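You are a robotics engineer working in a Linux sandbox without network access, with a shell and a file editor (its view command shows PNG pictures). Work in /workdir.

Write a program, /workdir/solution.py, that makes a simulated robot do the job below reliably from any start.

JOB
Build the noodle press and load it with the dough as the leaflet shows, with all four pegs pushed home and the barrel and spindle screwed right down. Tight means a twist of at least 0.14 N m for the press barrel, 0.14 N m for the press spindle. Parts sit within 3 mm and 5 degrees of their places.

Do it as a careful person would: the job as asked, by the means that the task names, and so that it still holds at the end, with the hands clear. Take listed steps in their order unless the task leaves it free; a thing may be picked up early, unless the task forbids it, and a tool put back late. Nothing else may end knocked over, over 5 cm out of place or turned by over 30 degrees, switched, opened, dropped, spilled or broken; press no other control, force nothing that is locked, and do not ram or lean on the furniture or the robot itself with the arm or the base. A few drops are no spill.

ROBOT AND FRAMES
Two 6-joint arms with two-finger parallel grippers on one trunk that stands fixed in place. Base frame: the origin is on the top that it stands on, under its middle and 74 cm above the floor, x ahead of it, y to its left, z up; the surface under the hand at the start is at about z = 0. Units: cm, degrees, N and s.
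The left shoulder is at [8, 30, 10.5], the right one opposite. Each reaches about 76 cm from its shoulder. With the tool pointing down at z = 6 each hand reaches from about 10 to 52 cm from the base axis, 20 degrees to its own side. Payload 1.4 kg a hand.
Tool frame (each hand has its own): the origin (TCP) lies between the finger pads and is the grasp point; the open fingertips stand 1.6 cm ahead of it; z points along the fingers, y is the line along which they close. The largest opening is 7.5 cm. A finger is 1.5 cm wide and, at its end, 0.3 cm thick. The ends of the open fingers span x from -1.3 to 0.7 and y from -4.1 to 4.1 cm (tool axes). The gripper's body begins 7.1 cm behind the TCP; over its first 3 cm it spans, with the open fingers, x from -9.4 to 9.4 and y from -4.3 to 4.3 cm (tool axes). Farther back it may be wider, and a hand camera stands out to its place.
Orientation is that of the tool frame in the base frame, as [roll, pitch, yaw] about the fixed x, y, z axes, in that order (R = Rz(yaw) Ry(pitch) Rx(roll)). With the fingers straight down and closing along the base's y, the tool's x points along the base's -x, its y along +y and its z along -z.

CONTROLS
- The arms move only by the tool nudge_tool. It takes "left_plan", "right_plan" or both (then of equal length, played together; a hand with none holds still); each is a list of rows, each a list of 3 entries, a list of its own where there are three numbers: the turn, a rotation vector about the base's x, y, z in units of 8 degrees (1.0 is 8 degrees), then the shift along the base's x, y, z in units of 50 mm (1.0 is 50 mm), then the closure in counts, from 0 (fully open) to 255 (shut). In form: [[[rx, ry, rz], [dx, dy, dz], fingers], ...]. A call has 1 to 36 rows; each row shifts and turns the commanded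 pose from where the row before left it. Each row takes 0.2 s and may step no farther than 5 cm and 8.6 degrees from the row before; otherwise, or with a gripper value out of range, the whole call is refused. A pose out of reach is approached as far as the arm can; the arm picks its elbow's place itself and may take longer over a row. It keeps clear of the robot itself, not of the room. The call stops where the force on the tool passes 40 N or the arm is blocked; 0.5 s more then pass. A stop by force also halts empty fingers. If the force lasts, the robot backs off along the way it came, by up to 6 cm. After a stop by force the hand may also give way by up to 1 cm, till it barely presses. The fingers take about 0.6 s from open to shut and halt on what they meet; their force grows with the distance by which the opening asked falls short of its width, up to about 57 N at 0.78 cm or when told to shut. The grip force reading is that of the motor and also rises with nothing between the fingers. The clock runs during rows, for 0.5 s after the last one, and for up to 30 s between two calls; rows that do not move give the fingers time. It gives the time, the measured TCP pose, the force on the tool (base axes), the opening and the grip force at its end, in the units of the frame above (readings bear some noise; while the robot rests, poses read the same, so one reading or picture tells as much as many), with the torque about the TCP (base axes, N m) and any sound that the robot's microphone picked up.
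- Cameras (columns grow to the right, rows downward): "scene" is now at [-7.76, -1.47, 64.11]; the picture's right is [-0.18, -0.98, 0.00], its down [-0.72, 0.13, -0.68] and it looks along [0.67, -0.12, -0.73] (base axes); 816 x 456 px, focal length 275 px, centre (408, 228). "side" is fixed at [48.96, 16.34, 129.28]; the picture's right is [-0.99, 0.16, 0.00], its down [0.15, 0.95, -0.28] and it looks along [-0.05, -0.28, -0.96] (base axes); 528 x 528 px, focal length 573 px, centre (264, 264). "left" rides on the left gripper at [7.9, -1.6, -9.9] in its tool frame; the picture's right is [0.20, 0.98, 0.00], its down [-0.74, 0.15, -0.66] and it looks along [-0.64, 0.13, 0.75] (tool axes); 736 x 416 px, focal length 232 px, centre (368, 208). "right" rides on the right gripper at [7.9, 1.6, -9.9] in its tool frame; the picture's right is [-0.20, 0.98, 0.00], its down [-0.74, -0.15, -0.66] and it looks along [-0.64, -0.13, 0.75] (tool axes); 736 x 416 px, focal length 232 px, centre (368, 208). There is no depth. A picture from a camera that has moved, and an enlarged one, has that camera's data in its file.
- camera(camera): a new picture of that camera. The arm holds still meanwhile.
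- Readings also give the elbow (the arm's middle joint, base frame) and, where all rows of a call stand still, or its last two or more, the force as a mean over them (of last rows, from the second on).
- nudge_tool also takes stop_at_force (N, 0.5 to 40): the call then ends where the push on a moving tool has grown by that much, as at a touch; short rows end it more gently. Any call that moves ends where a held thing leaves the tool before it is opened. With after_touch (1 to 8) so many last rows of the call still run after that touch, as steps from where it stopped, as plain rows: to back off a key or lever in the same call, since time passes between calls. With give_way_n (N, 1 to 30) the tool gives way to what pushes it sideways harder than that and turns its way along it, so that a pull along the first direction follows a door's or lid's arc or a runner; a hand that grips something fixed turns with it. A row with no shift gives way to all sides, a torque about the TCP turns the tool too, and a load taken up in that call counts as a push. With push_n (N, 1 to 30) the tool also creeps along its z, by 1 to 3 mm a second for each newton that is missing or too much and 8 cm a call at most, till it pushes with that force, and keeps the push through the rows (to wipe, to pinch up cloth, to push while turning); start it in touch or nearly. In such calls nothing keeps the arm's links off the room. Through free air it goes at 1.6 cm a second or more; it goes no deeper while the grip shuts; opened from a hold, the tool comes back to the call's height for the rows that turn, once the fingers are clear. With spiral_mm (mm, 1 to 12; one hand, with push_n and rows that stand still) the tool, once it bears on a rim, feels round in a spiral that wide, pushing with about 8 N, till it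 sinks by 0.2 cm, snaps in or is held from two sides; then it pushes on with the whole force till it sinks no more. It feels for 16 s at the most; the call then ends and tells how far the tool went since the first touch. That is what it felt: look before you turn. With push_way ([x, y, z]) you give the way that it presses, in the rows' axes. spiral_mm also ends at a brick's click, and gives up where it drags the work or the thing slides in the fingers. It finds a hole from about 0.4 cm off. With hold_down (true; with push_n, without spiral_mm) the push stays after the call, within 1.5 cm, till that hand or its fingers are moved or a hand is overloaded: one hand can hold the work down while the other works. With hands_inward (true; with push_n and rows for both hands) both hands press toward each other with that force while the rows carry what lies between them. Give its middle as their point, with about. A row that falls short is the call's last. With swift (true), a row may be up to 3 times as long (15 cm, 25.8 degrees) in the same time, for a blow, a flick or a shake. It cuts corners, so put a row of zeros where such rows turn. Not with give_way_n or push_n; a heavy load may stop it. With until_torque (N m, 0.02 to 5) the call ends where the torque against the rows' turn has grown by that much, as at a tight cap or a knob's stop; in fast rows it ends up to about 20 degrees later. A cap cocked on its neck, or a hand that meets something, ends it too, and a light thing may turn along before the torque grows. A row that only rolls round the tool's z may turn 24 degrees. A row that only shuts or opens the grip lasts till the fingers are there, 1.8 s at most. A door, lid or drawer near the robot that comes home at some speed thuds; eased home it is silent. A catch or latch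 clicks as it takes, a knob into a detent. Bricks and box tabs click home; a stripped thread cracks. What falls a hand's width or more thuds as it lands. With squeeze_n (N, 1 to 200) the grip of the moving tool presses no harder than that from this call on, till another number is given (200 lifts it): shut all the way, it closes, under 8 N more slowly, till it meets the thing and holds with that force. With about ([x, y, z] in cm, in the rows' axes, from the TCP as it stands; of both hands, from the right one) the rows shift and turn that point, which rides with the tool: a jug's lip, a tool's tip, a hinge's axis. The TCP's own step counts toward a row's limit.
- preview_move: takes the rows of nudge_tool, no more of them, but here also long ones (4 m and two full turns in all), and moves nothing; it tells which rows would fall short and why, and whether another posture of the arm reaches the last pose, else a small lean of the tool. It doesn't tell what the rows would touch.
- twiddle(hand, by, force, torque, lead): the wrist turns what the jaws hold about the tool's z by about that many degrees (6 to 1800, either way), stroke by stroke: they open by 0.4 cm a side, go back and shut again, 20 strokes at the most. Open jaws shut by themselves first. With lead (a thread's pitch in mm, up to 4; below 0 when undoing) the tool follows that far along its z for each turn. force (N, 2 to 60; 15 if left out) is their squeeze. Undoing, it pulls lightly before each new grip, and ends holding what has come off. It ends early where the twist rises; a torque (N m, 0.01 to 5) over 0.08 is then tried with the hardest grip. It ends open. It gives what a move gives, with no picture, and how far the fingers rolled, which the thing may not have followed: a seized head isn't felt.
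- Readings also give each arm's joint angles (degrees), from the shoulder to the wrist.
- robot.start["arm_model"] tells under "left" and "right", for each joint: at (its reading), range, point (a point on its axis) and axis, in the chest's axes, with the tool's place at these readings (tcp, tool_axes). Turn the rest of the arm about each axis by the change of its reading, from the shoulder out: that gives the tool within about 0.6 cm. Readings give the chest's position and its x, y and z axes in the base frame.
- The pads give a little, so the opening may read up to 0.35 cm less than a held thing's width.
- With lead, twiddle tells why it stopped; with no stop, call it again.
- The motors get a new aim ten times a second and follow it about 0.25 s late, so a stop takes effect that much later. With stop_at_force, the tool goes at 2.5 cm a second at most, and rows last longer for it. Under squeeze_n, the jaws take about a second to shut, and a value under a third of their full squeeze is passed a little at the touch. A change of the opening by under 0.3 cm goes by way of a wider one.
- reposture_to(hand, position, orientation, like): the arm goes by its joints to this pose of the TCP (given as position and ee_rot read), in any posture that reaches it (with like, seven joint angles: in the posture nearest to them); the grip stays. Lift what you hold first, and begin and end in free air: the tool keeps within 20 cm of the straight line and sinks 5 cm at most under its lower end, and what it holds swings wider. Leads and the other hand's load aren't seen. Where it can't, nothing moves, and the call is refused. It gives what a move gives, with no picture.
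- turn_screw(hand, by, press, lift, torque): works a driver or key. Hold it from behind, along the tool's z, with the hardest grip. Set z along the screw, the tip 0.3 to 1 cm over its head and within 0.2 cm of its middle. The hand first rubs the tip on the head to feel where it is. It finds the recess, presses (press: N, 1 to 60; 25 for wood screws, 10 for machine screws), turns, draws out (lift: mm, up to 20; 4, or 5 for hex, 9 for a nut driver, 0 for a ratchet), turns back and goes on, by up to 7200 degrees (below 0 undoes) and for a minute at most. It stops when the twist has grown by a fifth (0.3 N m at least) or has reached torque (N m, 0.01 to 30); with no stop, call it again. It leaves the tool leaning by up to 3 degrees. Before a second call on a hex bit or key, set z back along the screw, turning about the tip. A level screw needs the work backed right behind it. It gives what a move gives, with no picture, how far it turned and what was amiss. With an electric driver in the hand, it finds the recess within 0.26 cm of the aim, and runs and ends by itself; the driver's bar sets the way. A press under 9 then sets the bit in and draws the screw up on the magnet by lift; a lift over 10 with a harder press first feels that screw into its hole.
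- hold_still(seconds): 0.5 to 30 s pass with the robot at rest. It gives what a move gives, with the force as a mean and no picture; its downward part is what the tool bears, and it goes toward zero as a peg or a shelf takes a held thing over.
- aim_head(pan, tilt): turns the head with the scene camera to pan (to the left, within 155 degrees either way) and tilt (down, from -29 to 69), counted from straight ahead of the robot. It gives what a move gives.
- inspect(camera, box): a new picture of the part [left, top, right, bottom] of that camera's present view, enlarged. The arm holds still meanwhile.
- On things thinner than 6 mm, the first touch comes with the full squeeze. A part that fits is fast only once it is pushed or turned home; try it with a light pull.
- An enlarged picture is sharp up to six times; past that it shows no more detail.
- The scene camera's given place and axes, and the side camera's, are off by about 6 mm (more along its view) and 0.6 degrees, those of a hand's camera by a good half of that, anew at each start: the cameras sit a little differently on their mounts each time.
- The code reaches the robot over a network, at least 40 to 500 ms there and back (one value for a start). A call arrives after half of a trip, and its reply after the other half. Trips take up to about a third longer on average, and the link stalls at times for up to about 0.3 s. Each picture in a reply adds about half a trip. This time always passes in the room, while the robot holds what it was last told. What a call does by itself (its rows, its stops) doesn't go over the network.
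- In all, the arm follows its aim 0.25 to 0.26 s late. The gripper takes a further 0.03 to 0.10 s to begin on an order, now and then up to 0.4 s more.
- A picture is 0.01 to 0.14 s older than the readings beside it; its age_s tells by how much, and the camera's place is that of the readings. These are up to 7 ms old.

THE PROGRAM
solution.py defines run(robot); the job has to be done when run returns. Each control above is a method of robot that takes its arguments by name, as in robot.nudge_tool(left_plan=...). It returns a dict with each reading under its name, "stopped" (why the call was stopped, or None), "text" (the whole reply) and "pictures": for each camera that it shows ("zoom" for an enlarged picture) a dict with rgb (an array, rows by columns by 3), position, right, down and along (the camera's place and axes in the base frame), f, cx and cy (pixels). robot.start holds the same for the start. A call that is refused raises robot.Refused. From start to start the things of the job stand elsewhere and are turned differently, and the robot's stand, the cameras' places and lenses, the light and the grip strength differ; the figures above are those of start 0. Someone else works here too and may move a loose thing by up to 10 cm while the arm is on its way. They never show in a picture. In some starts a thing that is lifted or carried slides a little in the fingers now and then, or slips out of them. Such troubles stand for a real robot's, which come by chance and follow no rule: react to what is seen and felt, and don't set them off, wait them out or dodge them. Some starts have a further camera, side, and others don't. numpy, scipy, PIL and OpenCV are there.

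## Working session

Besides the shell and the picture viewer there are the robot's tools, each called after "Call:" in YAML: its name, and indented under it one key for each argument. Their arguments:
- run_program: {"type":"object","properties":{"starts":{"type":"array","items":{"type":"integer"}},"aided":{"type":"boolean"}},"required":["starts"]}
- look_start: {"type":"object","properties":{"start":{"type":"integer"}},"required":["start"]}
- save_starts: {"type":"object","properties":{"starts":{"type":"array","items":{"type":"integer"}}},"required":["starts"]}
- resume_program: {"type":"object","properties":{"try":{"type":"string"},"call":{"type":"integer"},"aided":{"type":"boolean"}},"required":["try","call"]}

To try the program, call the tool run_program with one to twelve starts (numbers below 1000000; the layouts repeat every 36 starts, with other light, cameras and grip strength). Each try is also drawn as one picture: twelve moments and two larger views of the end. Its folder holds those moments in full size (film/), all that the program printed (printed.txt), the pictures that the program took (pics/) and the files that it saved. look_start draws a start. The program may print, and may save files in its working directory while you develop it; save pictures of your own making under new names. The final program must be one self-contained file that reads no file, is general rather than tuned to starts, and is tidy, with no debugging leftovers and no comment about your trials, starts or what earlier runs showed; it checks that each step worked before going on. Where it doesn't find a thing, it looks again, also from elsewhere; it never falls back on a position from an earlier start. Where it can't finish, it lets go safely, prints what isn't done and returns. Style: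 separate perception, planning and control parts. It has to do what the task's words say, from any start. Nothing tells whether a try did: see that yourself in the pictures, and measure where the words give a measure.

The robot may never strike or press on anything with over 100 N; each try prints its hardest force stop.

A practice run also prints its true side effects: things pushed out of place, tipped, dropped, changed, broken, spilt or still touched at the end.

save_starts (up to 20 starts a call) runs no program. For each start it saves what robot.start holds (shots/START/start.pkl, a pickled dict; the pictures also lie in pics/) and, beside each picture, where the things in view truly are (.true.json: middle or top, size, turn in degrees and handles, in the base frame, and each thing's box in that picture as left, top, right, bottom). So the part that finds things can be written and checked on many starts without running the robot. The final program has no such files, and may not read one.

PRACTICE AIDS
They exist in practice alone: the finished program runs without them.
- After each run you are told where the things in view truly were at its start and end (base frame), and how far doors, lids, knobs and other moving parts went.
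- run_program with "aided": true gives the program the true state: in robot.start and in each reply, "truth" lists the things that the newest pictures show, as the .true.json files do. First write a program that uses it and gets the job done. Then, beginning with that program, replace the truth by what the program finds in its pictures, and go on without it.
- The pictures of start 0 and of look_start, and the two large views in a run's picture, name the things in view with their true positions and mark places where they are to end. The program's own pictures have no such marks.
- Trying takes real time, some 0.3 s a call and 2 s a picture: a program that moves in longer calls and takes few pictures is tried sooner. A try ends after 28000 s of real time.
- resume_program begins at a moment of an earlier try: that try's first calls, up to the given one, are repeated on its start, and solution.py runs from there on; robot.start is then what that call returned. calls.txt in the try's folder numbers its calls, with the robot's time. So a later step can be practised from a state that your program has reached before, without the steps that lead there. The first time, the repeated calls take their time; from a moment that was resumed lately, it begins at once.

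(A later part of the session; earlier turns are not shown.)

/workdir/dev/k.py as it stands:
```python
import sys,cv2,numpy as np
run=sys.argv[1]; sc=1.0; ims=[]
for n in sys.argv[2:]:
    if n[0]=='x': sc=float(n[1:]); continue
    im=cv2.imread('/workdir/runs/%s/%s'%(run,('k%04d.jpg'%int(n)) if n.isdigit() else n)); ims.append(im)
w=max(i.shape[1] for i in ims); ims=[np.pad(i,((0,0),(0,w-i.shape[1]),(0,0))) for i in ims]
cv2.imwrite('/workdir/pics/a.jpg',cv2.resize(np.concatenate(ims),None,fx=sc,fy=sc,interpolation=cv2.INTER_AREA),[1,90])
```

View /workdir/pics/a.jpg

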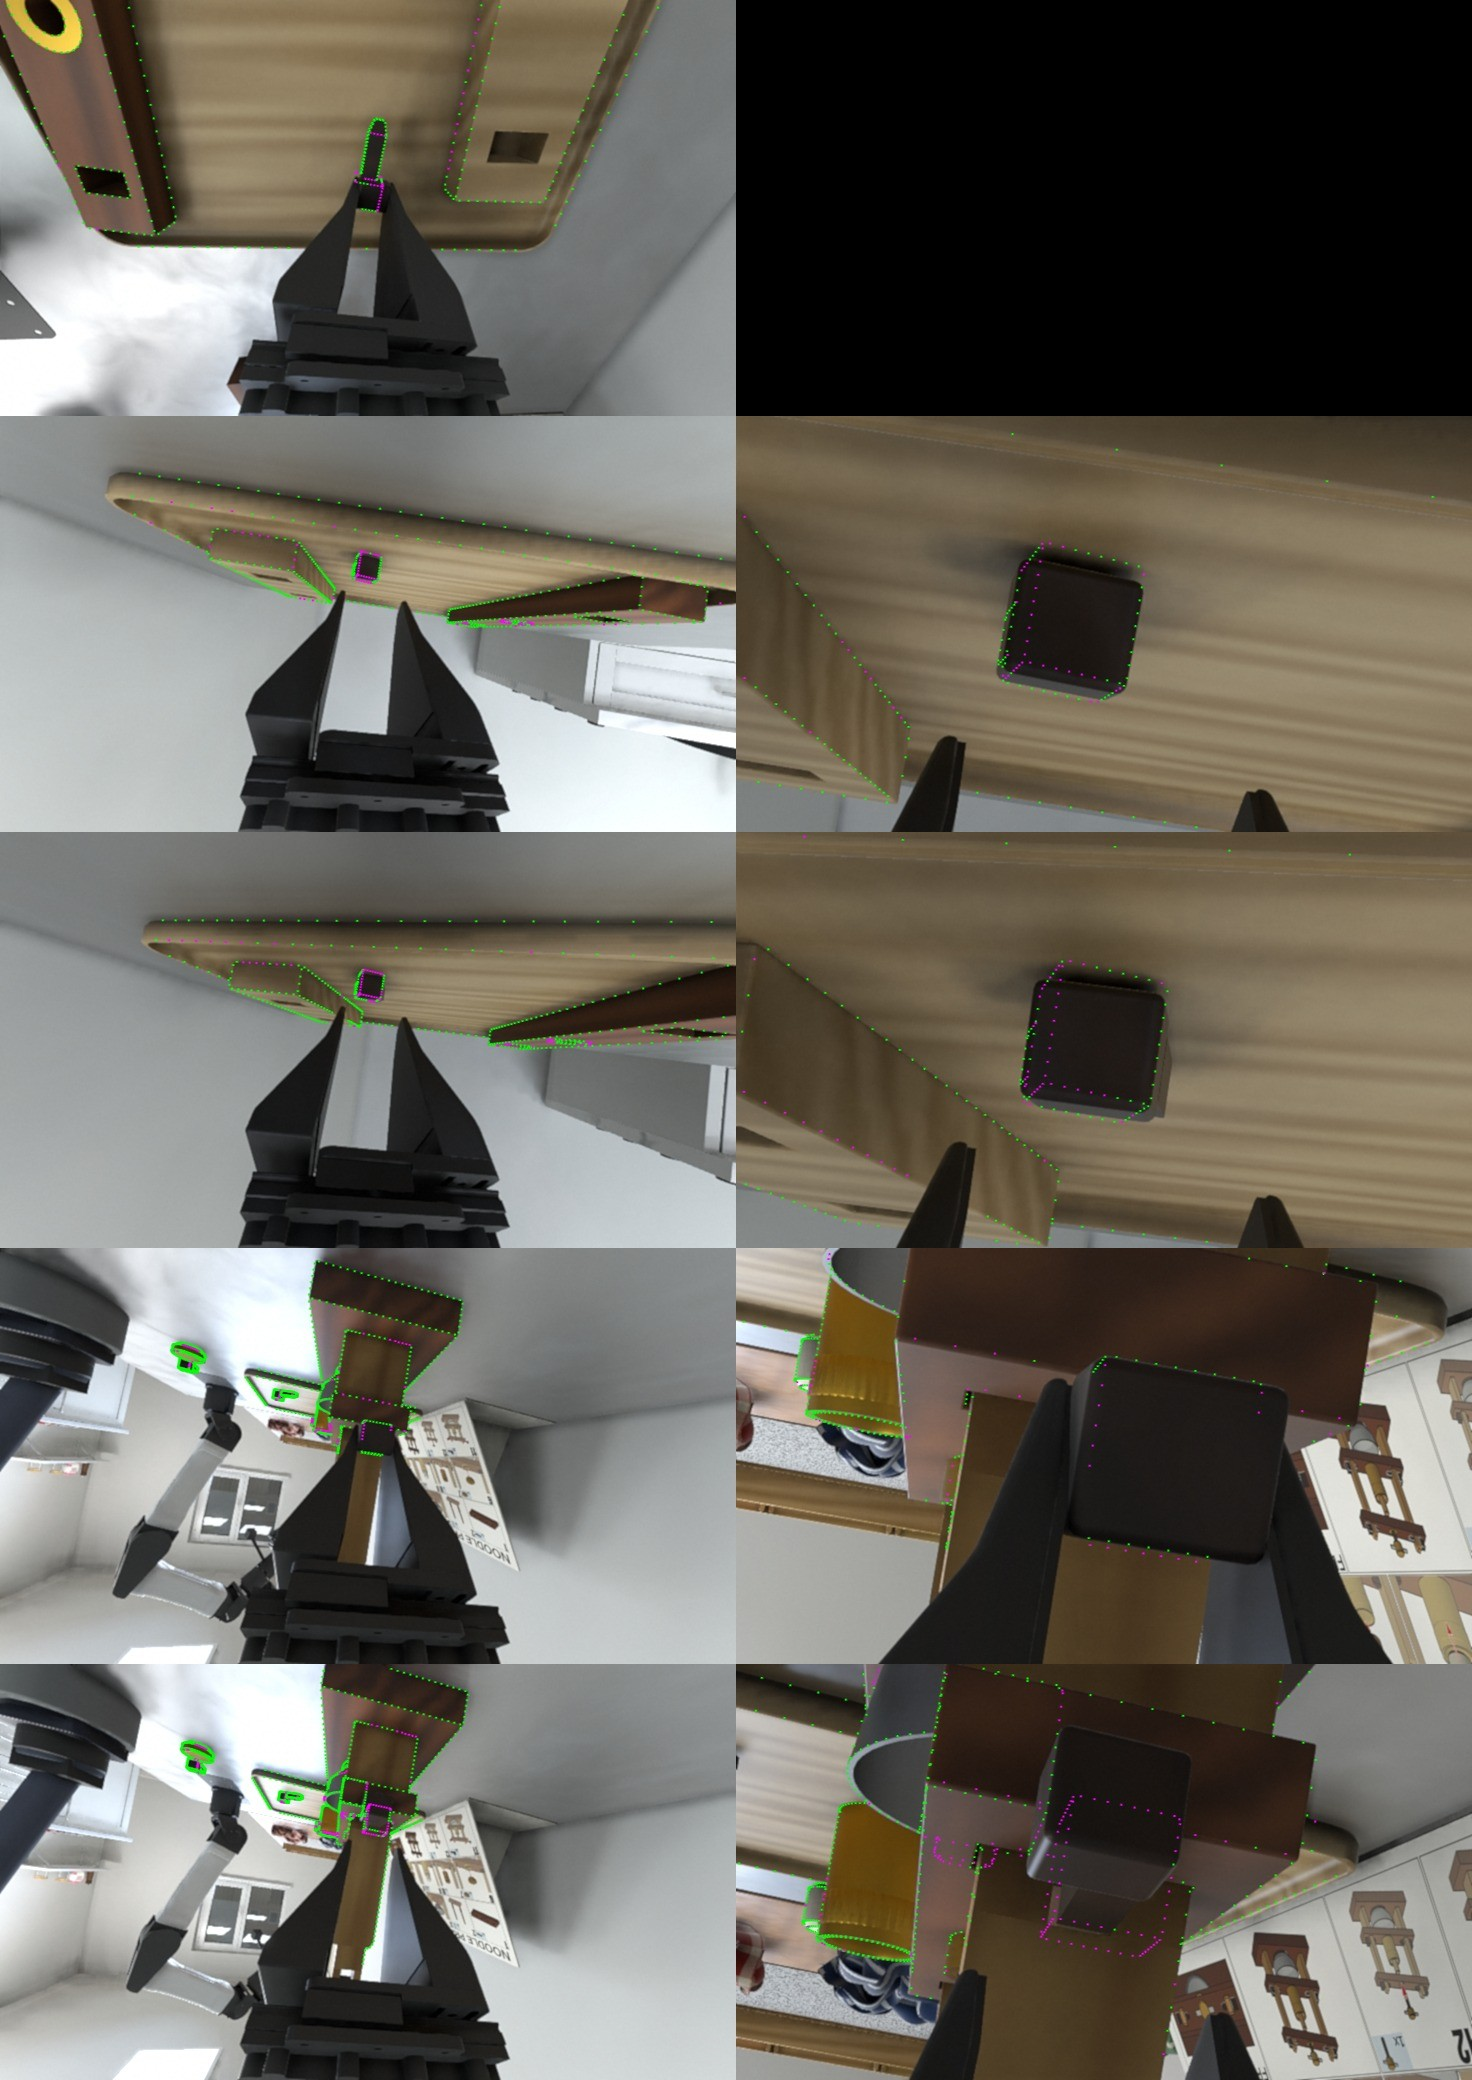

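```bash
cd /workdir; for d in runs/040_start*; do echo $d; grep -E "PLAN (left|right) peg|LOOK.* peg\[|shut .*\(200.0,\) 1\.|PUSHED .*peg|CHECK.*peg" $d/log.txt | sed -E 's/^#[0-9]+ t[0-9]+ +//; s/ cpu.*//; s/tool \[[^]]*\]//; s/PLAN (left|right) peg \([^)]*\) cost [0-9.inf]*/PLAN/; s/LOOK k[0-9]+ (left|right)/  L/; s/CHECK k[0-9]+ [a-z]+ //; s/q mera=[0-9.]* sure=[0-9.]* (sure=[0-9.]*) \[/\1 [/' | cut -c1-110 | grep -A4 "tilt 4[37] " | grep -v "^--" | head -22; done 2>&1 | head -150
```

```text
runs/040_start10
PLAN grip 5 w1.6 tool tilt 47 head 40 put None
  L True q mera=0.67 sure=0.72  peg[0.80 0.53 0.33 | -0.0 0.0 -0.9] 
  L True q mera=0.65 sure=0.83  peg[-0.39 -0.31 0.06 | -0.0 0.0 -1.1] 
  L True q mera=0.69 sure=0.83  peg[-0.27 -0.26 -0.04 | -0.1 -0.0 -1.1] 
shut right (200.0,) 1.82 53.30
PLAN grip 5 w1.6 tool tilt 47 head -52 put None
  L True q mera=0.77 sure=0.85  peg[-0.05 0.15 -0.01 | 0.1 0.2 -0.4] 
shut right (200.0,) 1.50 53.50
PUSHED first lower peg True dist 1.79
lower peg sure=0.88 [-0.13 -0.17 0.03 | 0.2 -0.0 -2.0] (-9.92 -0.17 10.53 y-2.0 t0.2) True
PLAN grip 5 w1.6 tool tilt 47 head -160 put None
  L True q mera=0.79 sure=0.87  peg[0.19 0.16 0.01 | -0.0 -0.1 0.1] 
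shut left (200.0,) 1.50 52.80
PUSHED second lower peg True dist 1.86
lower peg sure=0.85 [0.32 0.03 0.07 | -0.6 -0.7 0.5] (10.18 0.03 10.57 y-179.5 t0.9) True
runs/040_start12
PLAN grip 5 w1.6 tool tilt 47 head -87 put None
  L True q mera=0.75 sure=0.81  peg[-0.04 0.11 0.05 | 0.0 0.1 -0.0] 
shut right (200.0,) 1.52 51.20
PUSHED first lower peg True dist 1.72
lower peg sure=0.85 [-0.12 -0.00 0.05 | -0.8 1.1 -1.0] (-9.84 -0.00 10.55 y-1.0 t1.4) True
PLAN grip 5 w1.6 tool tilt 47 head -100 put None
  L True q mera=0.75 sure=0.83  peg[-0.12 0.24 0.05 | 0.2 -0.1 0.4] 
shut left (200.0,) 1.48 51.00
PUSHED second lower peg True dist 1.78
lower peg sure=0.84 [0.04 -0.14 0.04 | -0.8 -1.0 1.5] (9.82 -0.14 10.54 y-178.5 t1.3) True
PLAN grip 15 w1.6 tool tilt 47 head -110 put None
  L True q mera=0.75 sure=0.85  peg[-0.21 -0.05 -0.01 | 0.0 -0.1 -0.1] 
shut left (200.0,) 1.48 51.20
PUSHED second upper peg True dist 1.83
upper peg sure=0.88 [0.08 0.17 0.01 | 1.3 -0.5 0.7] (9.91 0.17 23.41 y-179.3 t1.3) True
runs/040_start15
PLAN grip 5 w1.6 tool tilt 47 head 6 put None
  L True q mera=0.82 sure=0.85  peg[-0.29 0.08 0.04 | -0.1 0.1 -0.8] 
  L True q mera=0.80 sure=0.87  peg[0.01 0.02 -0.00 | -0.1 0.1 0.0] 
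shut right (200.0,) 1.50 57.70
PUSHED first lower peg True dist 1.74
PLAN grip 5 w1.6 tool tilt 47 head -90 put None
  L True q mera=0.81 sure=0.85  peg[-0.02 0.05 -0.00 | 0.2 0.1 -0.3] 
shut left (200.0,) 1.49 57.80
PUSHED second lower peg True dist 1.70
lower peg sure=0.83 [0.13 -0.08 0.04 | -0.8 -0.8 1.4] (9.83 -0.08 10.54 y-178.6 t1.2) True
PLAN grip 12 w1.6 tool tilt 47 head -90 put None
  L True q mera=0.77 sure=0.85  peg[-0.07 0.01 -0.01 | 0.1 0.1 0.2] 
shut right (200.0,) 1.46 57.50
PUSHED first upper peg True dist 1.99
upper peg sure=0.86 [0.03 0.18 0.05 | 1.1 0.7 -0.4] (-9.96 0.18 23.45 y-0.4 t1.3) True
PLAN grip 4 w1.6 tool tilt 43 head -90 put None
  L True q mera=0.82 sure=0.83  peg[-0.02 0.18 0.00 | 0.1 -0.0 1.1] 
shut left (200.0,) 1.51 58.20
PUSHED second upper peg True dist 2.20
upper peg sure=0.87 [0.14 -0.06 -0.00 | -0.1 -0.7 1.0] (10.34 -0.06 23.40 y-179.0 t0.7) True
runs/040_start16
PLAN grip 5 w1.6 tool tilt 47 head 38 put None
  L True q mera=0.72 sure=0.83  peg[0.13 0.08 0.14 | -0.0 0.0 -0.5] 
shut right (200.0,) 1.52 51.70
PUSHED first lower peg True dist 1.90
lower peg sure=0.83 [-0.09 -0.01 0.05 | -0.8 0.6 -0.9] (-9.99 -0.01 10.55 y-0.9 t1.0) True
PLAN grip 5 w1.6 tool tilt 47 head -20 put None
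  L True q mera=0.81 sure=0.83  peg[-0.17 0.11 0.05 | 0.1 0.0 1.0] 
shut left (200.0,) 1.52 52.40
PUSHED second lower peg True dist 1.86
lower peg sure=0.78 [0.05 -0.12 0.03 | -1.2 -0.5 1.9] (9.91 -0.12 10.53 y-178.1 t1.3) True
runs/040_start19
PLAN grip 5 w1.6 tool tilt 47 head -100 put None
  L True q mera=0.83 sure=0.87  peg[-0.18 0.17 0.04 | 0.1 -0.1 1.0] 
shut left (200.0,) 1.50 51.80
PLAN grip 4 w1.6 tool tilt 43 head -79 put (9.50 7.00 0.00 y-140.0 t0.0)
  L True q mera=0.83 sure=0.87  peg[0.05 -0.06 -0.06 | 0.1 0.0 -0.4] 
shut left (200.0,) 1.52 51.90
PLAN grip 5 w1.6 tool tilt 47 head -140 put None
  L True q mera=0.85 sure=0.87  peg[-0.05 0.03 0.00 | 0.2 -0.1 3.9] 
  L True q mera=0.84 sure=0.86  peg[-0.03 -0.15 -0.02 | -0.0 -0.1 0.1] 
shut left (200.0,) 1.51 52.10
PUSHED first lower peg True dist 1.92
PLAN grip 5 w1.6 tool tilt 47 head -105 put None
  L True q mera=0.80 sure=0.86  peg[0.01 0.26 0.03 | 0.0 0.0 -3.5] 
shut right (200.0,) 1.51 52.20
PUSHED second lower peg True dist 2.39
lower peg sure=0.85 [0.09 -0.00 0.06 | 0.7 -1.1 0.3] (10.48 -0.00 10.56 y-179.7 t1.3) True
PLAN grip 15 w1.6 tool tilt 47 head -10 put None
  L True q mera=0.81 sure=0.88  peg[-0.01 0.11 -0.04 | -0.0 0.0 -0.1] 
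  L True q mera=0.81 sure=0.88  peg[0.01 -0.02 -0.01 | -0.0 0.0 -0.1] 
  L True q mera=0.80 sure=0.88  peg[0.13 0.05 -0.01 | -0.0 0.0 0.0] 
shut left (200.0,) 1.47 51.90
PLAN grip 4 w1.6 tool tilt 43 head 20 put None
runs/040_start21
PLAN grip 5 w1.6 tool tilt 47 head 43 put None
  L True q mera=0.77 sure=0.86  peg[-0.03 -0.01 0.00 | -0.1 -0.0 -0.6] 
shut right (200.0,) 1.50 60.30
PUSHED first lower peg True dist 1.78
lower peg sure=0.76 [0.05 -0.16 0.04 | -1.1 0.6 0.9] (-9.72 -0.16 10.54 y0.9 t1.3) True
PLAN grip 5 w1.6 tool tilt 47 head -89 put None
  L True q mera=0.83 sure=0.85  peg[-0.05 0.23 0.03 | 0.1 -0.1 0.3] 
shut left (200.0,) 1.46 60.00
PUSHED second lower peg True dist 1.76
lower peg sure=0.84 [0.07 -0.13 0.09 | -1.0 -1.0 -0.0] (9.83 -0.13 10.59 y180.0 t1.4) True
runs/040_start22
PLAN grip 5 w1.6 tool tilt 47 head 90 put None
  L True q mera=0.80 sure=0.83  peg[0.01 0.01 -0.00 | -0.0 -0.0 0.4] 
shut right (200.0,) 1.52 52.80
PUSHED first lower peg True dist 1.81
lower peg sure=0.78 [-0.02 -0.00 0.04 | -1.3 0.8 -0.6] (-9.83 -0.00 10.54 y-0.6 t1.5) True
PLAN grip 5 w1.6 tool tilt 47 head -90 put None
  L True q mera=0.84 sure=0.86  peg[0.04 0.09 0.02 | 0.1 -0.0 0.1] 
shut left (200.0,) 1.48 53.30
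PUSHED second lower peg True dist 1.97
lower peg sure=0.85 [0.20 0.02 0.04 | -0.9 -0.4 1.0] (10.17 0.02 10.54 y-179.0 t0.9) True
PLAN grip 15 w1.6 tool tilt 47 head -137 put None
  L True q mera=0.82 sure=0.85  peg[-0.05 0.10 -0.01 | 0.0 -0.0 -0.7] 
shut left (200.0,) 1.48 52.50
PUSHED second upper peg True dist 1.84
upper peg sure=0.88 [0.06 -0.24 -0.14 | 1.1 -0.4 -0.6] (9.90 -0.24 23.26 y179.4 t1.2) True
runs/040_start23
PLAN grip 5 w1.6 tool tilt 47 head -80 put None
  L True q mera=0.80 sure=0.84  peg[-0.03 -0.22 0.03 | 0.0 -0.0 0.5] 
shut left (200.0,) 1.50 53.00
PUSHED first lower peg True dist 1.85
lower peg sure=0.85 [-0.26 -0.19 0.07 | -0.3 0.5 1.4] (-10.10 -0.19 10.57 y1.4 t0.6) True
PLAN grip 5 w1.6 tool tilt 47 head 40 put None
  L True q mera=0.83 sure=0.85  peg[0.48 -0.02 -0.01 | -0.0 -0.0 0.8] 
shut right (200.0,) 1.50 52.80
PUSHED second lower peg True dist 1.85
lower peg sure=0.80 [0.05 -0.01 0.05 | 1.1 -1.1 0.2] (9.90 -0.01 10.55 y-179.8 t1.6) True
PLAN grip 12 w1.6 tool tilt 47 head -70 put None
  L True q mera=0.84 sure=0.87  peg[0.01 -0.10 0.00 | 0.0 0.0 1.7] 
shut right (200.0,) 1.47 52.90
PUSHED second upper peg True dist 1.91
upper peg sure=0.87 [-0.02 -0.06 0.01 | -0.4 -0.5 -0.1] (9.88 -0.06 23.41 y179.9 t0.6) True
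runs/040_start24
PLAN grip 5 w1.6 tool tilt 47 head -90 put None
  L True q mera=0.72 sure=0.85  peg[0.02 0.09 0.03 | 0.0 0.1 -0.1] 
shut right (200.0,) 1.48 59.00
PUSHED first lower peg True dist 2.15
lower peg sure=0.80 [-0.44 -0.19 0.09 | -0.5 -4.8 -1.2] (-10.59 -0.19 10.59 y-1.1 t4.8) True
PLAN grip 5 w1.6 tool tilt 47 head -90 put None
  L True q mera=0.73 sure=0.85  peg[-0.06 0.08 0.00 | 0.2 0.1 -0.3] 
shut right (200.0,) 1.50 59.00
PUSHED first lower peg True dist 1.76
lower peg sure=0.81 [-0.11 -0.11 0.06 | -0.5 0.7 -1.2] (-9.87 -0.11 10.56 y-1.2 t0.9) True
PLAN grip 5 w1.6 tool tilt 47 head -160 put None
  L True q mera=0.83 sure=0.86  peg[0.00 0.05 0.00 | -0.1 -0.1 -0.2] 
shut left (200.0,) 1.50 59.20
PUSHED second lower peg True dist 1.94
lower peg sure=0.82 [0.16 -0.01 0.04 | -0.3 -0.6 1.8] (10.09 -0.01 10.54 y-178.2 t0.6) True
PLAN grip 12 w1.6 tool tilt 47 head -50 put None
  L True q mera=0.83 sure=0.86  peg[0.14 -0.04 0.02 | 0.0 0.1 0.5] 
  L True q mera=0.84 sure=0.86  peg[0.02 0.03 0.00 | 0.0 0.1 -0.3] 
  L True q mera=0.83 sure=0.86  peg[-0.02 -0.06 0.00 | 0.0 0.0 -0.3] 
```

```bash
cd /workdir; grep -n "MISHAP" runs/040_start*/log.txt | cut -c1-190; awk '/PUSHED first lower peg True dist 2.15/{f=1} f{print; n++} n>26{exit}' runs/040_start24/log.txt | cut -c1-220; grep -B12 "PUSHED first lower peg True dist 2.15" runs/040_start24/log.txt | cut -c1-220
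```

```text
runs/040_start10/log.txt:49:#54 t102 MISHAP Mishap the bowl is not where it was approach < pick < make < place_base < insist
runs/040_start10/log.txt:232:#228 t436 MISHAP Mishap the first lower peg and its place are not both in sight line_up < insert < fit_part < do_step < insist
runs/040_start10/log.txt:237:#231 t442 MISHAP Mishap the peg cannot be set down there put_down < clear_hands < take_stock < insist
runs/040_start10/log.txt:330:#332 t631 MISHAP Stuck no arm can take the die and bring it to its place move_to_seat < take_for < fit_part < do_step < insist
runs/040_start10/log.txt:336:#344 t639 MISHAP Stuck no arm can take the die and bring it to its place move_to_seat < take_for < fit_part < do_step < insist
runs/040_start10/log.txt:339:#354 t639 MISHAP Stuck no arm can take the die and bring it to its place move_to_seat < take_for < fit_part < do_step < insist
runs/040_start10/log.txt:342:#364 t639 MISHAP Stuck no arm can take the die and bring it to its place move_to_seat < take_for < fit_part < do_step < insist
runs/040_start10/log.txt:345:#374 t639 MISHAP Stuck no arm can take the die and bring it to its place move_to_seat < take_for < fit_part < do_step < insist
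runs/040_start10/log.txt:348:#384 t639 MISHAP Stuck no arm can take the die and bring it to its place move_to_seat < take_for < fit_part < do_step < insist
runs/040_start10/log.txt:351:#394 t639 MISHAP Stuck no arm can take the die and bring it to its place move_to_seat < take_for < fit_part < do_step < insist
runs/040_start12/log.txt:575:#564 t1139 MISHAP Mishap the spindle is not where it was approach < pick < make < take_for < fit_part < do_step < insist
runs/040_start15/log.txt:181:#178 t396 MISHAP Stuck the bed is not found move_to_seat < take_for < fit_part < do_step < insist
runs/040_start15/log.txt:339:#337 t681 MISHAP Mishap the die does not sit right fit_part < do_step < insist
runs/040_start15/log.txt:368:#372 t727 MISHAP Mishap the die does not sit right fit_part < do_step < insist
runs/040_start15/log.txt:393:#403 t766 MISHAP Mishap the die does not sit right fit_part < do_step < insist
runs/040_start16/log.txt:503:#502 t906 MISHAP Mishap the peg is not where it was approach < pick < make < take_for < fit_part < do_step < insist
runs/040_start19/log.txt:197:#187 t438 MISHAP Mishap stopped in row 14 (left hand): the held thing left the tool; the commanded pose is now the measured one send < follow < go < travel < ins
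runs/040_start19/log.txt:346:#339 t760 MISHAP Mishap the arm fell short of a pose send < follow < trace < slide < release < let_go < fit_part < do_step < insist
runs/040_start21/log.txt:460:#466 t869 MISHAP Mishap the plunger does not go in insert < fit_part < do_step < insist
runs/040_start21/log.txt:520:#532 t988 MISHAP Mishap the plunger does not go in insert < fit_part < do_step < insist
runs/040_start21/log.txt:579:#597 t1107 MISHAP Mishap the plunger does not go in insert < fit_part < do_step < insist
runs/040_start21/log.txt:638:#662 t1224 MISHAP Mishap the plunger does not go in insert < fit_part < do_step < insist
runs/040_start21/log.txt:699:#730 t1344 MISHAP Mishap the plunger does not go in insert < fit_part < do_step < insist
runs/040_start21/log.txt:765:#803 t1475 MISHAP Mishap the plunger does not go in insert < fit_part < do_step < insist
runs/040_start21/log.txt:827:#872 t1596 MISHAP Mishap the plunger does not go in insert < fit_part < do_step < insist
runs/040_start22/log.txt:406:#403 t758 MISHAP Mishap stopped in row 7 (right hand): the held thing left the tool; the commanded pose is now the measured one send < follow < trace < slide < p
runs/040_start22/log.txt:449:#446 t834 MISHAP Mishap stopped in row 10 (left hand): the held thing left the tool; the commanded pose is now the measured one send < follow < go < travel < put
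runs/040_start23/log.txt:615:#603 t1202 MISHAP Stuck the spindle is not found move_to_seat < take_for < fit_part < do_step < insist
runs/040_start23/log.txt:637:#635 t1259 MISHAP Stuck no arm can take the spindle and bring it to its place move_to_seat < take_for < fit_part < do_step < insist
runs/040_start23/log.txt:642:#644 t1268 MISHAP Stuck no arm can take the spindle and bring it to its place move_to_seat < take_for < fit_part < do_step < insist
runs/040_start23/log.txt:645:#651 t1268 MISHAP Stuck no arm can take the spindle and bring it to its place move_to_seat < take_for < fit_part < do_step < insist
runs/040_start23/log.txt:648:#658 t1268 MISHAP Stuck no arm can take the spindle and bring it to its place move_to_seat < take_for < fit_part < do_step < insist
runs/040_start23/log.txt:651:#665 t1268 MISHAP Stuck no arm can take the spindle and bring it to its place move_to_seat < take_for < fit_part < do_step < insist
runs/040_start23/log.txt:654:#672 t1268 MISHAP Stuck no arm can take the spindle and bring it to its place move_to_seat < take_for < fit_part < do_step < insist
runs/040_start24/log.txt:194:#190 t386 MISHAP Mishap the first lower peg is not home push_home < do_step < insist
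runs/040_start24/log.txt:481:#495 t1015 MISHAP Mishap the dough is not as it was approach < pick < make < take_for < fit_part < do_step < insist
runs/040_start24/log.txt:699:#722 t1449 MISHAP Mishap the first upper peg is not home push_home < do_step < insist
runs/040_start24/log.txt:744:#779 t1577 MISHAP Mishap the arm fell short of a pose send < follow < go < travel < search < take_stock < insist
runs/040_start24/log.txt:797:#846 t1702 MISHAP Mishap the peg cannot be set down there put_down < make < take_for < fit_part < do_step < insist
runs/040_start24/log.txt:899:#954 t1897 MISHAP Mishap the spindle is not where it was approach < pick < make < take_for < fit_part < do_step < insist
runs/040_start24/log.txt:940:#1008 t2018 MISHAP Mishap the arm fell short of a pose send < follow < go < travel < search < take_stock < insist
runs/040_start24/log.txt:995:#1075 t2175 MISHAP Stuck the spindle is not found move_to_seat < take_for < fit_part < do_step < insist
runs/040_start24/log.txt:1050:#1142 t2332 MISHAP Stuck the spindle is not found move_to_seat < take_for < fit_part < do_step < insist
runs/040_start24/log.txt:1092:#1197 t2459 MISHAP Mishap the arm fell short of a pose send < follow < go < travel < search < take_stock < insist
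runs/040_start24/log.txt:1133:#1251 t2578 MISHAP Mishap the arm fell short of a pose send < follow < go < travel < search < take_stock < insist
runs/040_start24/log.txt:1175:#1306 t2699 MISHAP Mishap the arm fell short of a pose send < follow < go < travel < search < take_stock < insist
runs/040_start25/log.txt:87:#95 t180 MISHAP Mishap the first post cannot be fitted as it is held insert < fit_part < do_step < insist
runs/040_start25/log.txt:360:#359 t660 MISHAP Mishap the die does not sit right fit_part < do_step < insist
runs/040_start25/log.txt:409:#412 t738 MISHAP Mishap the arm fell short of a pose send < follow < trace < slide < release < let_go < fit_part < do_step < insist
#172 t356  PUSHED first lower peg True dist 2.15
#173 t357    mv r CONT (34.50 -14.52 12.56 y-92.8 t132.8) miss [0.05 -0.08 0.07 | 0.0 -0.1 -0.4] F [1.3, -0.4, 1.7] M [0.0, 0.01, 0.03] op 1.48 
#174 t358    mv r CONT (34.51 -14.54 12.58 y-92.8 t132.8) miss [0.06 -0.10 0.08 | 0.0 -0.1 -0.4] F [1.1, -1.3, 1.7] M [0.0, 0.0, -0.04] op 1.48 
#176 t361    mv r free (34.29 -17.72 15.45 y-92.4 t132.9) miss [0.01 0.03 -0.11 | -0.0 -0.0 0.1] F [-0.7, 0.5, 0.5] M [0.02, -0.01, 0.0] op 2.58 
#178 t361   CHECK k0178 first lower peg q mera=0.73 sure=0.59 sure=0.80 [-0.44 -0.19 0.09 | -0.5 -4.8 -1.2] (-10.59 -0.19 10.59 y-1.1 t4.8) True
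#178 t361 STATE s04 real 413 rss 360
#178 t361    route 4 cpu 0.4
#179 t367    mv r free (29.36 -11.07 13.76 y177.1 t104.9) miss [-0.07 0.14 -0.24 | -0.2 -0.1 -0.0] F [0.3, 0.4, 0.1] M [0.02, 0.04, 0.03] op 7.50 
#181 t367   LOOK k0181 right True q mera=0.72 sure=0.60 tool [0.09 -0.05 -0.07 | -0.1 0.1 0.1] base[-0.13 0.09 -0.04 | -0.0 -0.1 -0.1]  cpu 0.2
#182 t370    mv r free (31.36 -11.01 13.01 y177.6 t105.1) miss [-0.06 0.09 -0.36 | -0.1 0.3 0.2] F [0.1, -0.5, -1.0] M [-0.02, 0.02, -0.03] op 7.50 
#183 t372    mv shake [0.04 -0.03 -0.01 | 0.2 -0.1 0.1] off 0.05
#184 t374    mv r free (33.58 -11.31 12.74 y177.5 t105.1) miss [-0.01 -0.08 -0.05 | -0.2 0.2 -0.4] F [0.6, 0.6, 0.3] M [-0.01, 0.04, 0.02] op 7.50 
#185 t375    mv r CONT (33.68 -10.61 12.71 y177.7 t104.9) miss [0.05 0.02 -0.07 | -0.2 -0.0 -0.0] F [-0.6, -0.2, -0.8] M [0.0, -0.01, 0.02] op 7.50 
#186 t379    shut right (25,) 1.58 20.90
#187 t380    shut right (45,) 1.54 58.60
#189 t383    mv r free (33.71 -11.10 12.83 y175.9 t104.6) miss [0.11 0.13 0.05 | 0.3 -0.3 0.1] F [0.0, 1.1, 0.1] M [-0.03, 0.04, -0.06] op 7.50 
#190 t386    mv r free (29.39 -10.95 13.74 y176.3 t104.8) miss [0.14 0.04 -0.21 | 0.2 -0.1 -0.0] F [0.1, -0.4, -0.3] M [0.01, 0.01, 0.02] op 7.50 
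#190 t386 MISHAP Mishap the first lower peg is not home push_home < do_step < insist
#191 t387    mv r free (28.00 -10.91 15.30 y176.7 t104.9) miss [-0.01 -0.05 -0.22 | -0.1 0.1 0.1] F [-0.2, -0.8, -0.5] M [-0.01, 0.01, 0.03] op 7.50 
#191 t387    route 3 cpu 0.1
#192 t392    mv r free (29.36 -42.66 33.28 y142.4 t133.7) miss [0.18 0.01 -0.26 | 0.2 0.2 -0.0] F [0.4, 0.5, 0.0] M [-0.02, 0.01, -0.02] op 7.50 
#202 t392   REVIEW missing ['spindle'] cpu 0.4
#202 t392   FOUND [] cpu 4.4
#203 t404    mv r free (34.10 -17.16 15.24 y-93.0 t133.2) miss [-0.01 0.09 -0.22 | -0.1 -0.0 0.0] F [-0.1, -0.2, -0.3] M [0.01, 0.01, -0.03] op 3.40 
#205 t404   CHECK k0205 first lower peg q sure=0.66 sure=0.70 col=0.21 NONE
#206 t406    mv r free (34.03 -17.10 15.00 y-93.4 t133.6) miss [-0.09 0.04 -0.23 | -0.3 0.3 -0.0] F [-0.3, -0.4, -1.0] M [0.02, -0.02, 0.02] op 3.40 
#207 t411    mv r free (29.24 -42.45 33.41 y141.9 t133.3) miss [0.05 0.22 -0.13 | 0.1 -0.1 -0.4] F [0.2, 0.4, -0.6] M [0.01, -0.03, 0.05] op 3.40 
#160 t330    mv r free (28.98 -35.16 4.07 y89.5 t133.2) miss [-0.03 0.09 -0.08 | 0.1 -0.5 0.1] F [-0.9, 0.0, 0.5] M [0.02, 0.03, -0.03] op 3.34 
#161 t331    mv r free (29.05 -35.19 2.50 y89.8 t133.0) miss [0.03 0.06 0.02 | -0.1 -0.1 -0.0] F [0.3, -0.2, 1.4] M [0.01, 0.0, 0.0] op 3.34 
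#162 t333    shut right (200.0,) 1.48 59.00
#163 t335    mv r free (29.01 -35.32 4.78 y90.2 t133.1) miss [-0.00 -0.08 -0.07 | 0.0 0.1 0.1] F [-0.1, 1.6, 0.6] M [0.04, 0.01, 0.04] op 1.48 
#163 t335    route 4 cpu 0.2
#165 t346    mv r free (34.53 -16.65 12.88 y-92.8 t133.2) miss [0.11 0.01 -0.17 | -0.1 0.1 -0.2] F [-0.4, -0.2, -0.2] M [0.02, -0.03, -0.01] op 1.48 
#167 t346   LOOK k0167 right True q held=0.85 mera=0.77 sure=0.64 tool [-0.01 0.13 -0.05 | -0.1 0.1 0.2] base[0.01 -0.08 0.05 | 0.1 -0.3 -0.5] held [-0.07 0.00 -0.04 | 0.3 -0.0 0.2] cpu 0.2
#168 t348    mv r free (34.42 -15.83 12.54 y-92.4 t133.2) miss [0.05 0.11 -0.04 | -0.3 0.1 0.2] F [0.4, -0.4, 0.1] M [0.02, 0.01, 0.01] op 1.48 
#169 t350    mv shake [-0.01 0.10 -0.07 | 0.1 0.2 0.0] off 0.13
#170 t352    mv shake [-0.03 -0.07 -0.00 | 0.0 0.0 0.0] off 0.07
#171 t354    mv r CONT (34.46 -14.76 12.55 y-92.9 t132.8) miss [0.02 -0.26 0.05 | 0.0 -0.0 -0.4] F [0.7, -1.7, 1.4] M [0.0, 0.02, 0.03] op 1.48 
#172 t356    mv r CONT (34.47 -14.44 12.57 y-93.3 t132.9) miss [0.01 -0.34 0.07 | -0.0 0.1 -0.7] F [-0.2, -2.7, 3.0] M [-0.01, 0.04, 0.03] op 1.48 
#172 t356  PUSHED first lower peg True dist 2.15
```

```bash
cd /workdir; awk '/^#69[0-9] /{f=1} f{print; n++} n>34{exit}' runs/040_start24/log.txt | cut -c1-220; python dev/k.py 040_start24 167 178 181 2>&1 | tail -2
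```

```text
#690 t1396   LOOK k0690 right True q held=0.88 mera=0.78 sure=0.85 tool [-0.01 -0.00 0.00 | 0.0 -0.0 0.1] base[0.05 -0.05 -0.00 | 0.0 0.0 -0.2] held [-0.00 0.00 0.01 | 0.0 0.0 -0.0] cpu 0.2
#691 t1398    mv r free (33.38 -16.24 26.54 y177.6 t133.1) miss [-0.27 -0.26 -0.16 | -0.6 0.7 0.1] F [0.1, -0.5, 0.2] M [0.03, 0.01, 0.02] op 1.46 
#692 t1400    mv shake [-0.21 -0.11 -0.05 | -0.4 0.7 -0.0] off 0.28
#693 t1402    mv shake [-0.25 -0.27 -0.12 | -0.8 0.7 -0.1] off 0.45
#694 t1404    mv shake [-0.29 -0.26 -0.28 | -0.7 0.8 -0.0] off 0.55
#695 t1406    mv r free (33.46 -15.68 26.13 y177.5 t132.6) miss [-0.24 -0.45 -0.15 | -0.7 0.2 -0.1] F [0.0, -0.9, 1.4] M [0.03, 0.06, 0.04] op 1.46 
#696 t1408    mv shake [-0.09 -0.04 -0.06 | -0.4 0.7 -0.1] off 0.17
#697 t1410    mv shake [-0.22 -0.08 -0.12 | -0.3 0.6 -0.1] off 0.31
#698 t1412    mv shake [-0.27 -0.21 -0.12 | -0.4 0.6 -0.0] off 0.41
#699 t1414    mv shake [-0.22 -0.19 -0.13 | -0.4 0.6 -0.0] off 0.37
#700 t1416    mv r CONT (33.76 -14.09 26.12 y177.4 t132.9) miss [-0.03 -0.31 -0.08 | -0.8 0.4 -0.3] F [0.6, -1.5, -0.3] M [0.03, -0.05, 0.0] op 1.46 
#701 t1418    mv r CONT (33.81 -13.61 26.14 y177.6 t132.9) miss [-0.01 -0.23 -0.05 | -1.0 0.4 -0.3] F [-0.1, -0.6, 0.7] M [0.0, -0.01, 0.0] op 1.46 
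#701 t1418  PUSHED first upper peg True dist 2.08
#702 t1419    mv r CONT (33.73 -13.82 26.16 y177.1 t132.6) miss [-0.07 -0.16 -0.04 | -0.5 0.1 -0.2] F [1.1, 0.5, 1.3] M [-0.01, -0.01, -0.03] op 1.46 
#703 t1420    mv r CONT (33.73 -13.82 26.16 y177.1 t132.6) miss [-0.07 -0.16 -0.04 | -0.5 0.1 -0.2] F [0.8, 0.7, 0.9] M [-0.03, 0.03, -0.07] op 1.46 
#705 t1423    mv r free (29.97 -13.33 29.02 y178.1 t133.8) miss [-0.52 0.09 -0.22 | -1.4 1.4 -0.3] F [0.2, -0.7, -1.0] M [-0.01, 0.0, -0.01] op 2.56 
#707 t1423   CHECK k0707 first upper peg q mera=0.74 sure=0.69 sure=0.86 [-0.13 0.03 -0.01 | 1.5 0.3 -0.5] (-10.21 0.03 23.39 y-0.5 t1.5) True
#707 t1423 STATE s11 real 1553 rss 392
#707 t1423    route 3 cpu 0.1
#708 t1426    mv r free (28.12 -10.81 27.46 y176.2 t105.2) miss [-1.11 0.19 0.63 | -0.1 0.4 -1.2] F [-0.3, 0.2, 1.1] M [0.01, 0.02, -0.02] op 7.47 
#710 t1426   LOOK k0710 right True q mera=0.82 sure=0.90 tool [0.04 -0.06 -0.02 | -0.0 -0.1 -0.0] base[-0.08 0.11 0.00 | 0.1 0.2 0.1]  cpu 0.2
#711 t1428    mv r free (30.65 -12.05 26.94 y173.8 t105.0) miss [-0.77 -0.97 0.66 | 0.3 -0.1 -1.6] F [-0.8, -0.5, 0.5] M [0.03, -0.01, 0.0] op 7.47 
#712 t1431    mv shake [-0.38 -0.50 -0.62 | -1.5 1.3 -0.7] off 0.96
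#713 t1433    mv shake [-0.39 -0.65 -0.58 | -1.3 1.2 -1.0] off 1.01
#714 t1435    mv r free (33.10 -11.71 25.39 y-179.8 t106.0) miss [-0.51 -0.48 -0.30 | -1.3 1.0 -1.0] F [0.8, 0.4, 0.9] M [-0.02, 0.0, 0.02] op 7.47 
#715 t1437    mv shake [-0.49 -0.64 -0.42 | -1.2 0.9 -0.7] off 0.95
#716 t1439    mv shake [-0.29 -0.70 -0.51 | -1.3 0.8 -0.9] off 0.97
#717 t1440    mv r CONT (33.40 -11.23 24.91 y-177.2 t106.3) miss [-0.24 -0.59 -0.78 | -1.9 1.4 -0.7] F [0.7, -0.3, -0.4] M [0.0, -0.04, -0.01] op 7.47 
#718 t1443    shut right (25,) 4.69 21.60
#719 t1444    shut right (45,) 4.67 45.50
#721 t1447    mv r free (33.37 -11.93 25.24 y-179.7 t105.6) miss [-0.24 -0.69 -0.44 | -1.3 0.6 -1.1] F [-0.2, 0.2, 0.3] M [0.0, -0.03, -0.01] op 7.49 
#722 t1449    mv r free (28.60 -10.77 26.80 y179.4 t105.7) miss [-0.66 0.19 -0.06 | -1.1 0.7 -1.3] F [0.3, -1.1, -2.2] M [0.03, -0.02, -0.02] op 7.49 
#722 t1449 MISHAP Mishap the first upper peg is not home push_home < do_step < insist
#723 t1451    mv r free (27.95 -11.06 27.40 y179.2 t106.8) miss [-0.65 -0.29 -0.15 | -0.3 1.2 -1.2] F [0.9, -1.6, -0.2] M [0.0, 0.02, 0.02] op 7.49 
#723 t1451    route 3 cpu 0.1
```

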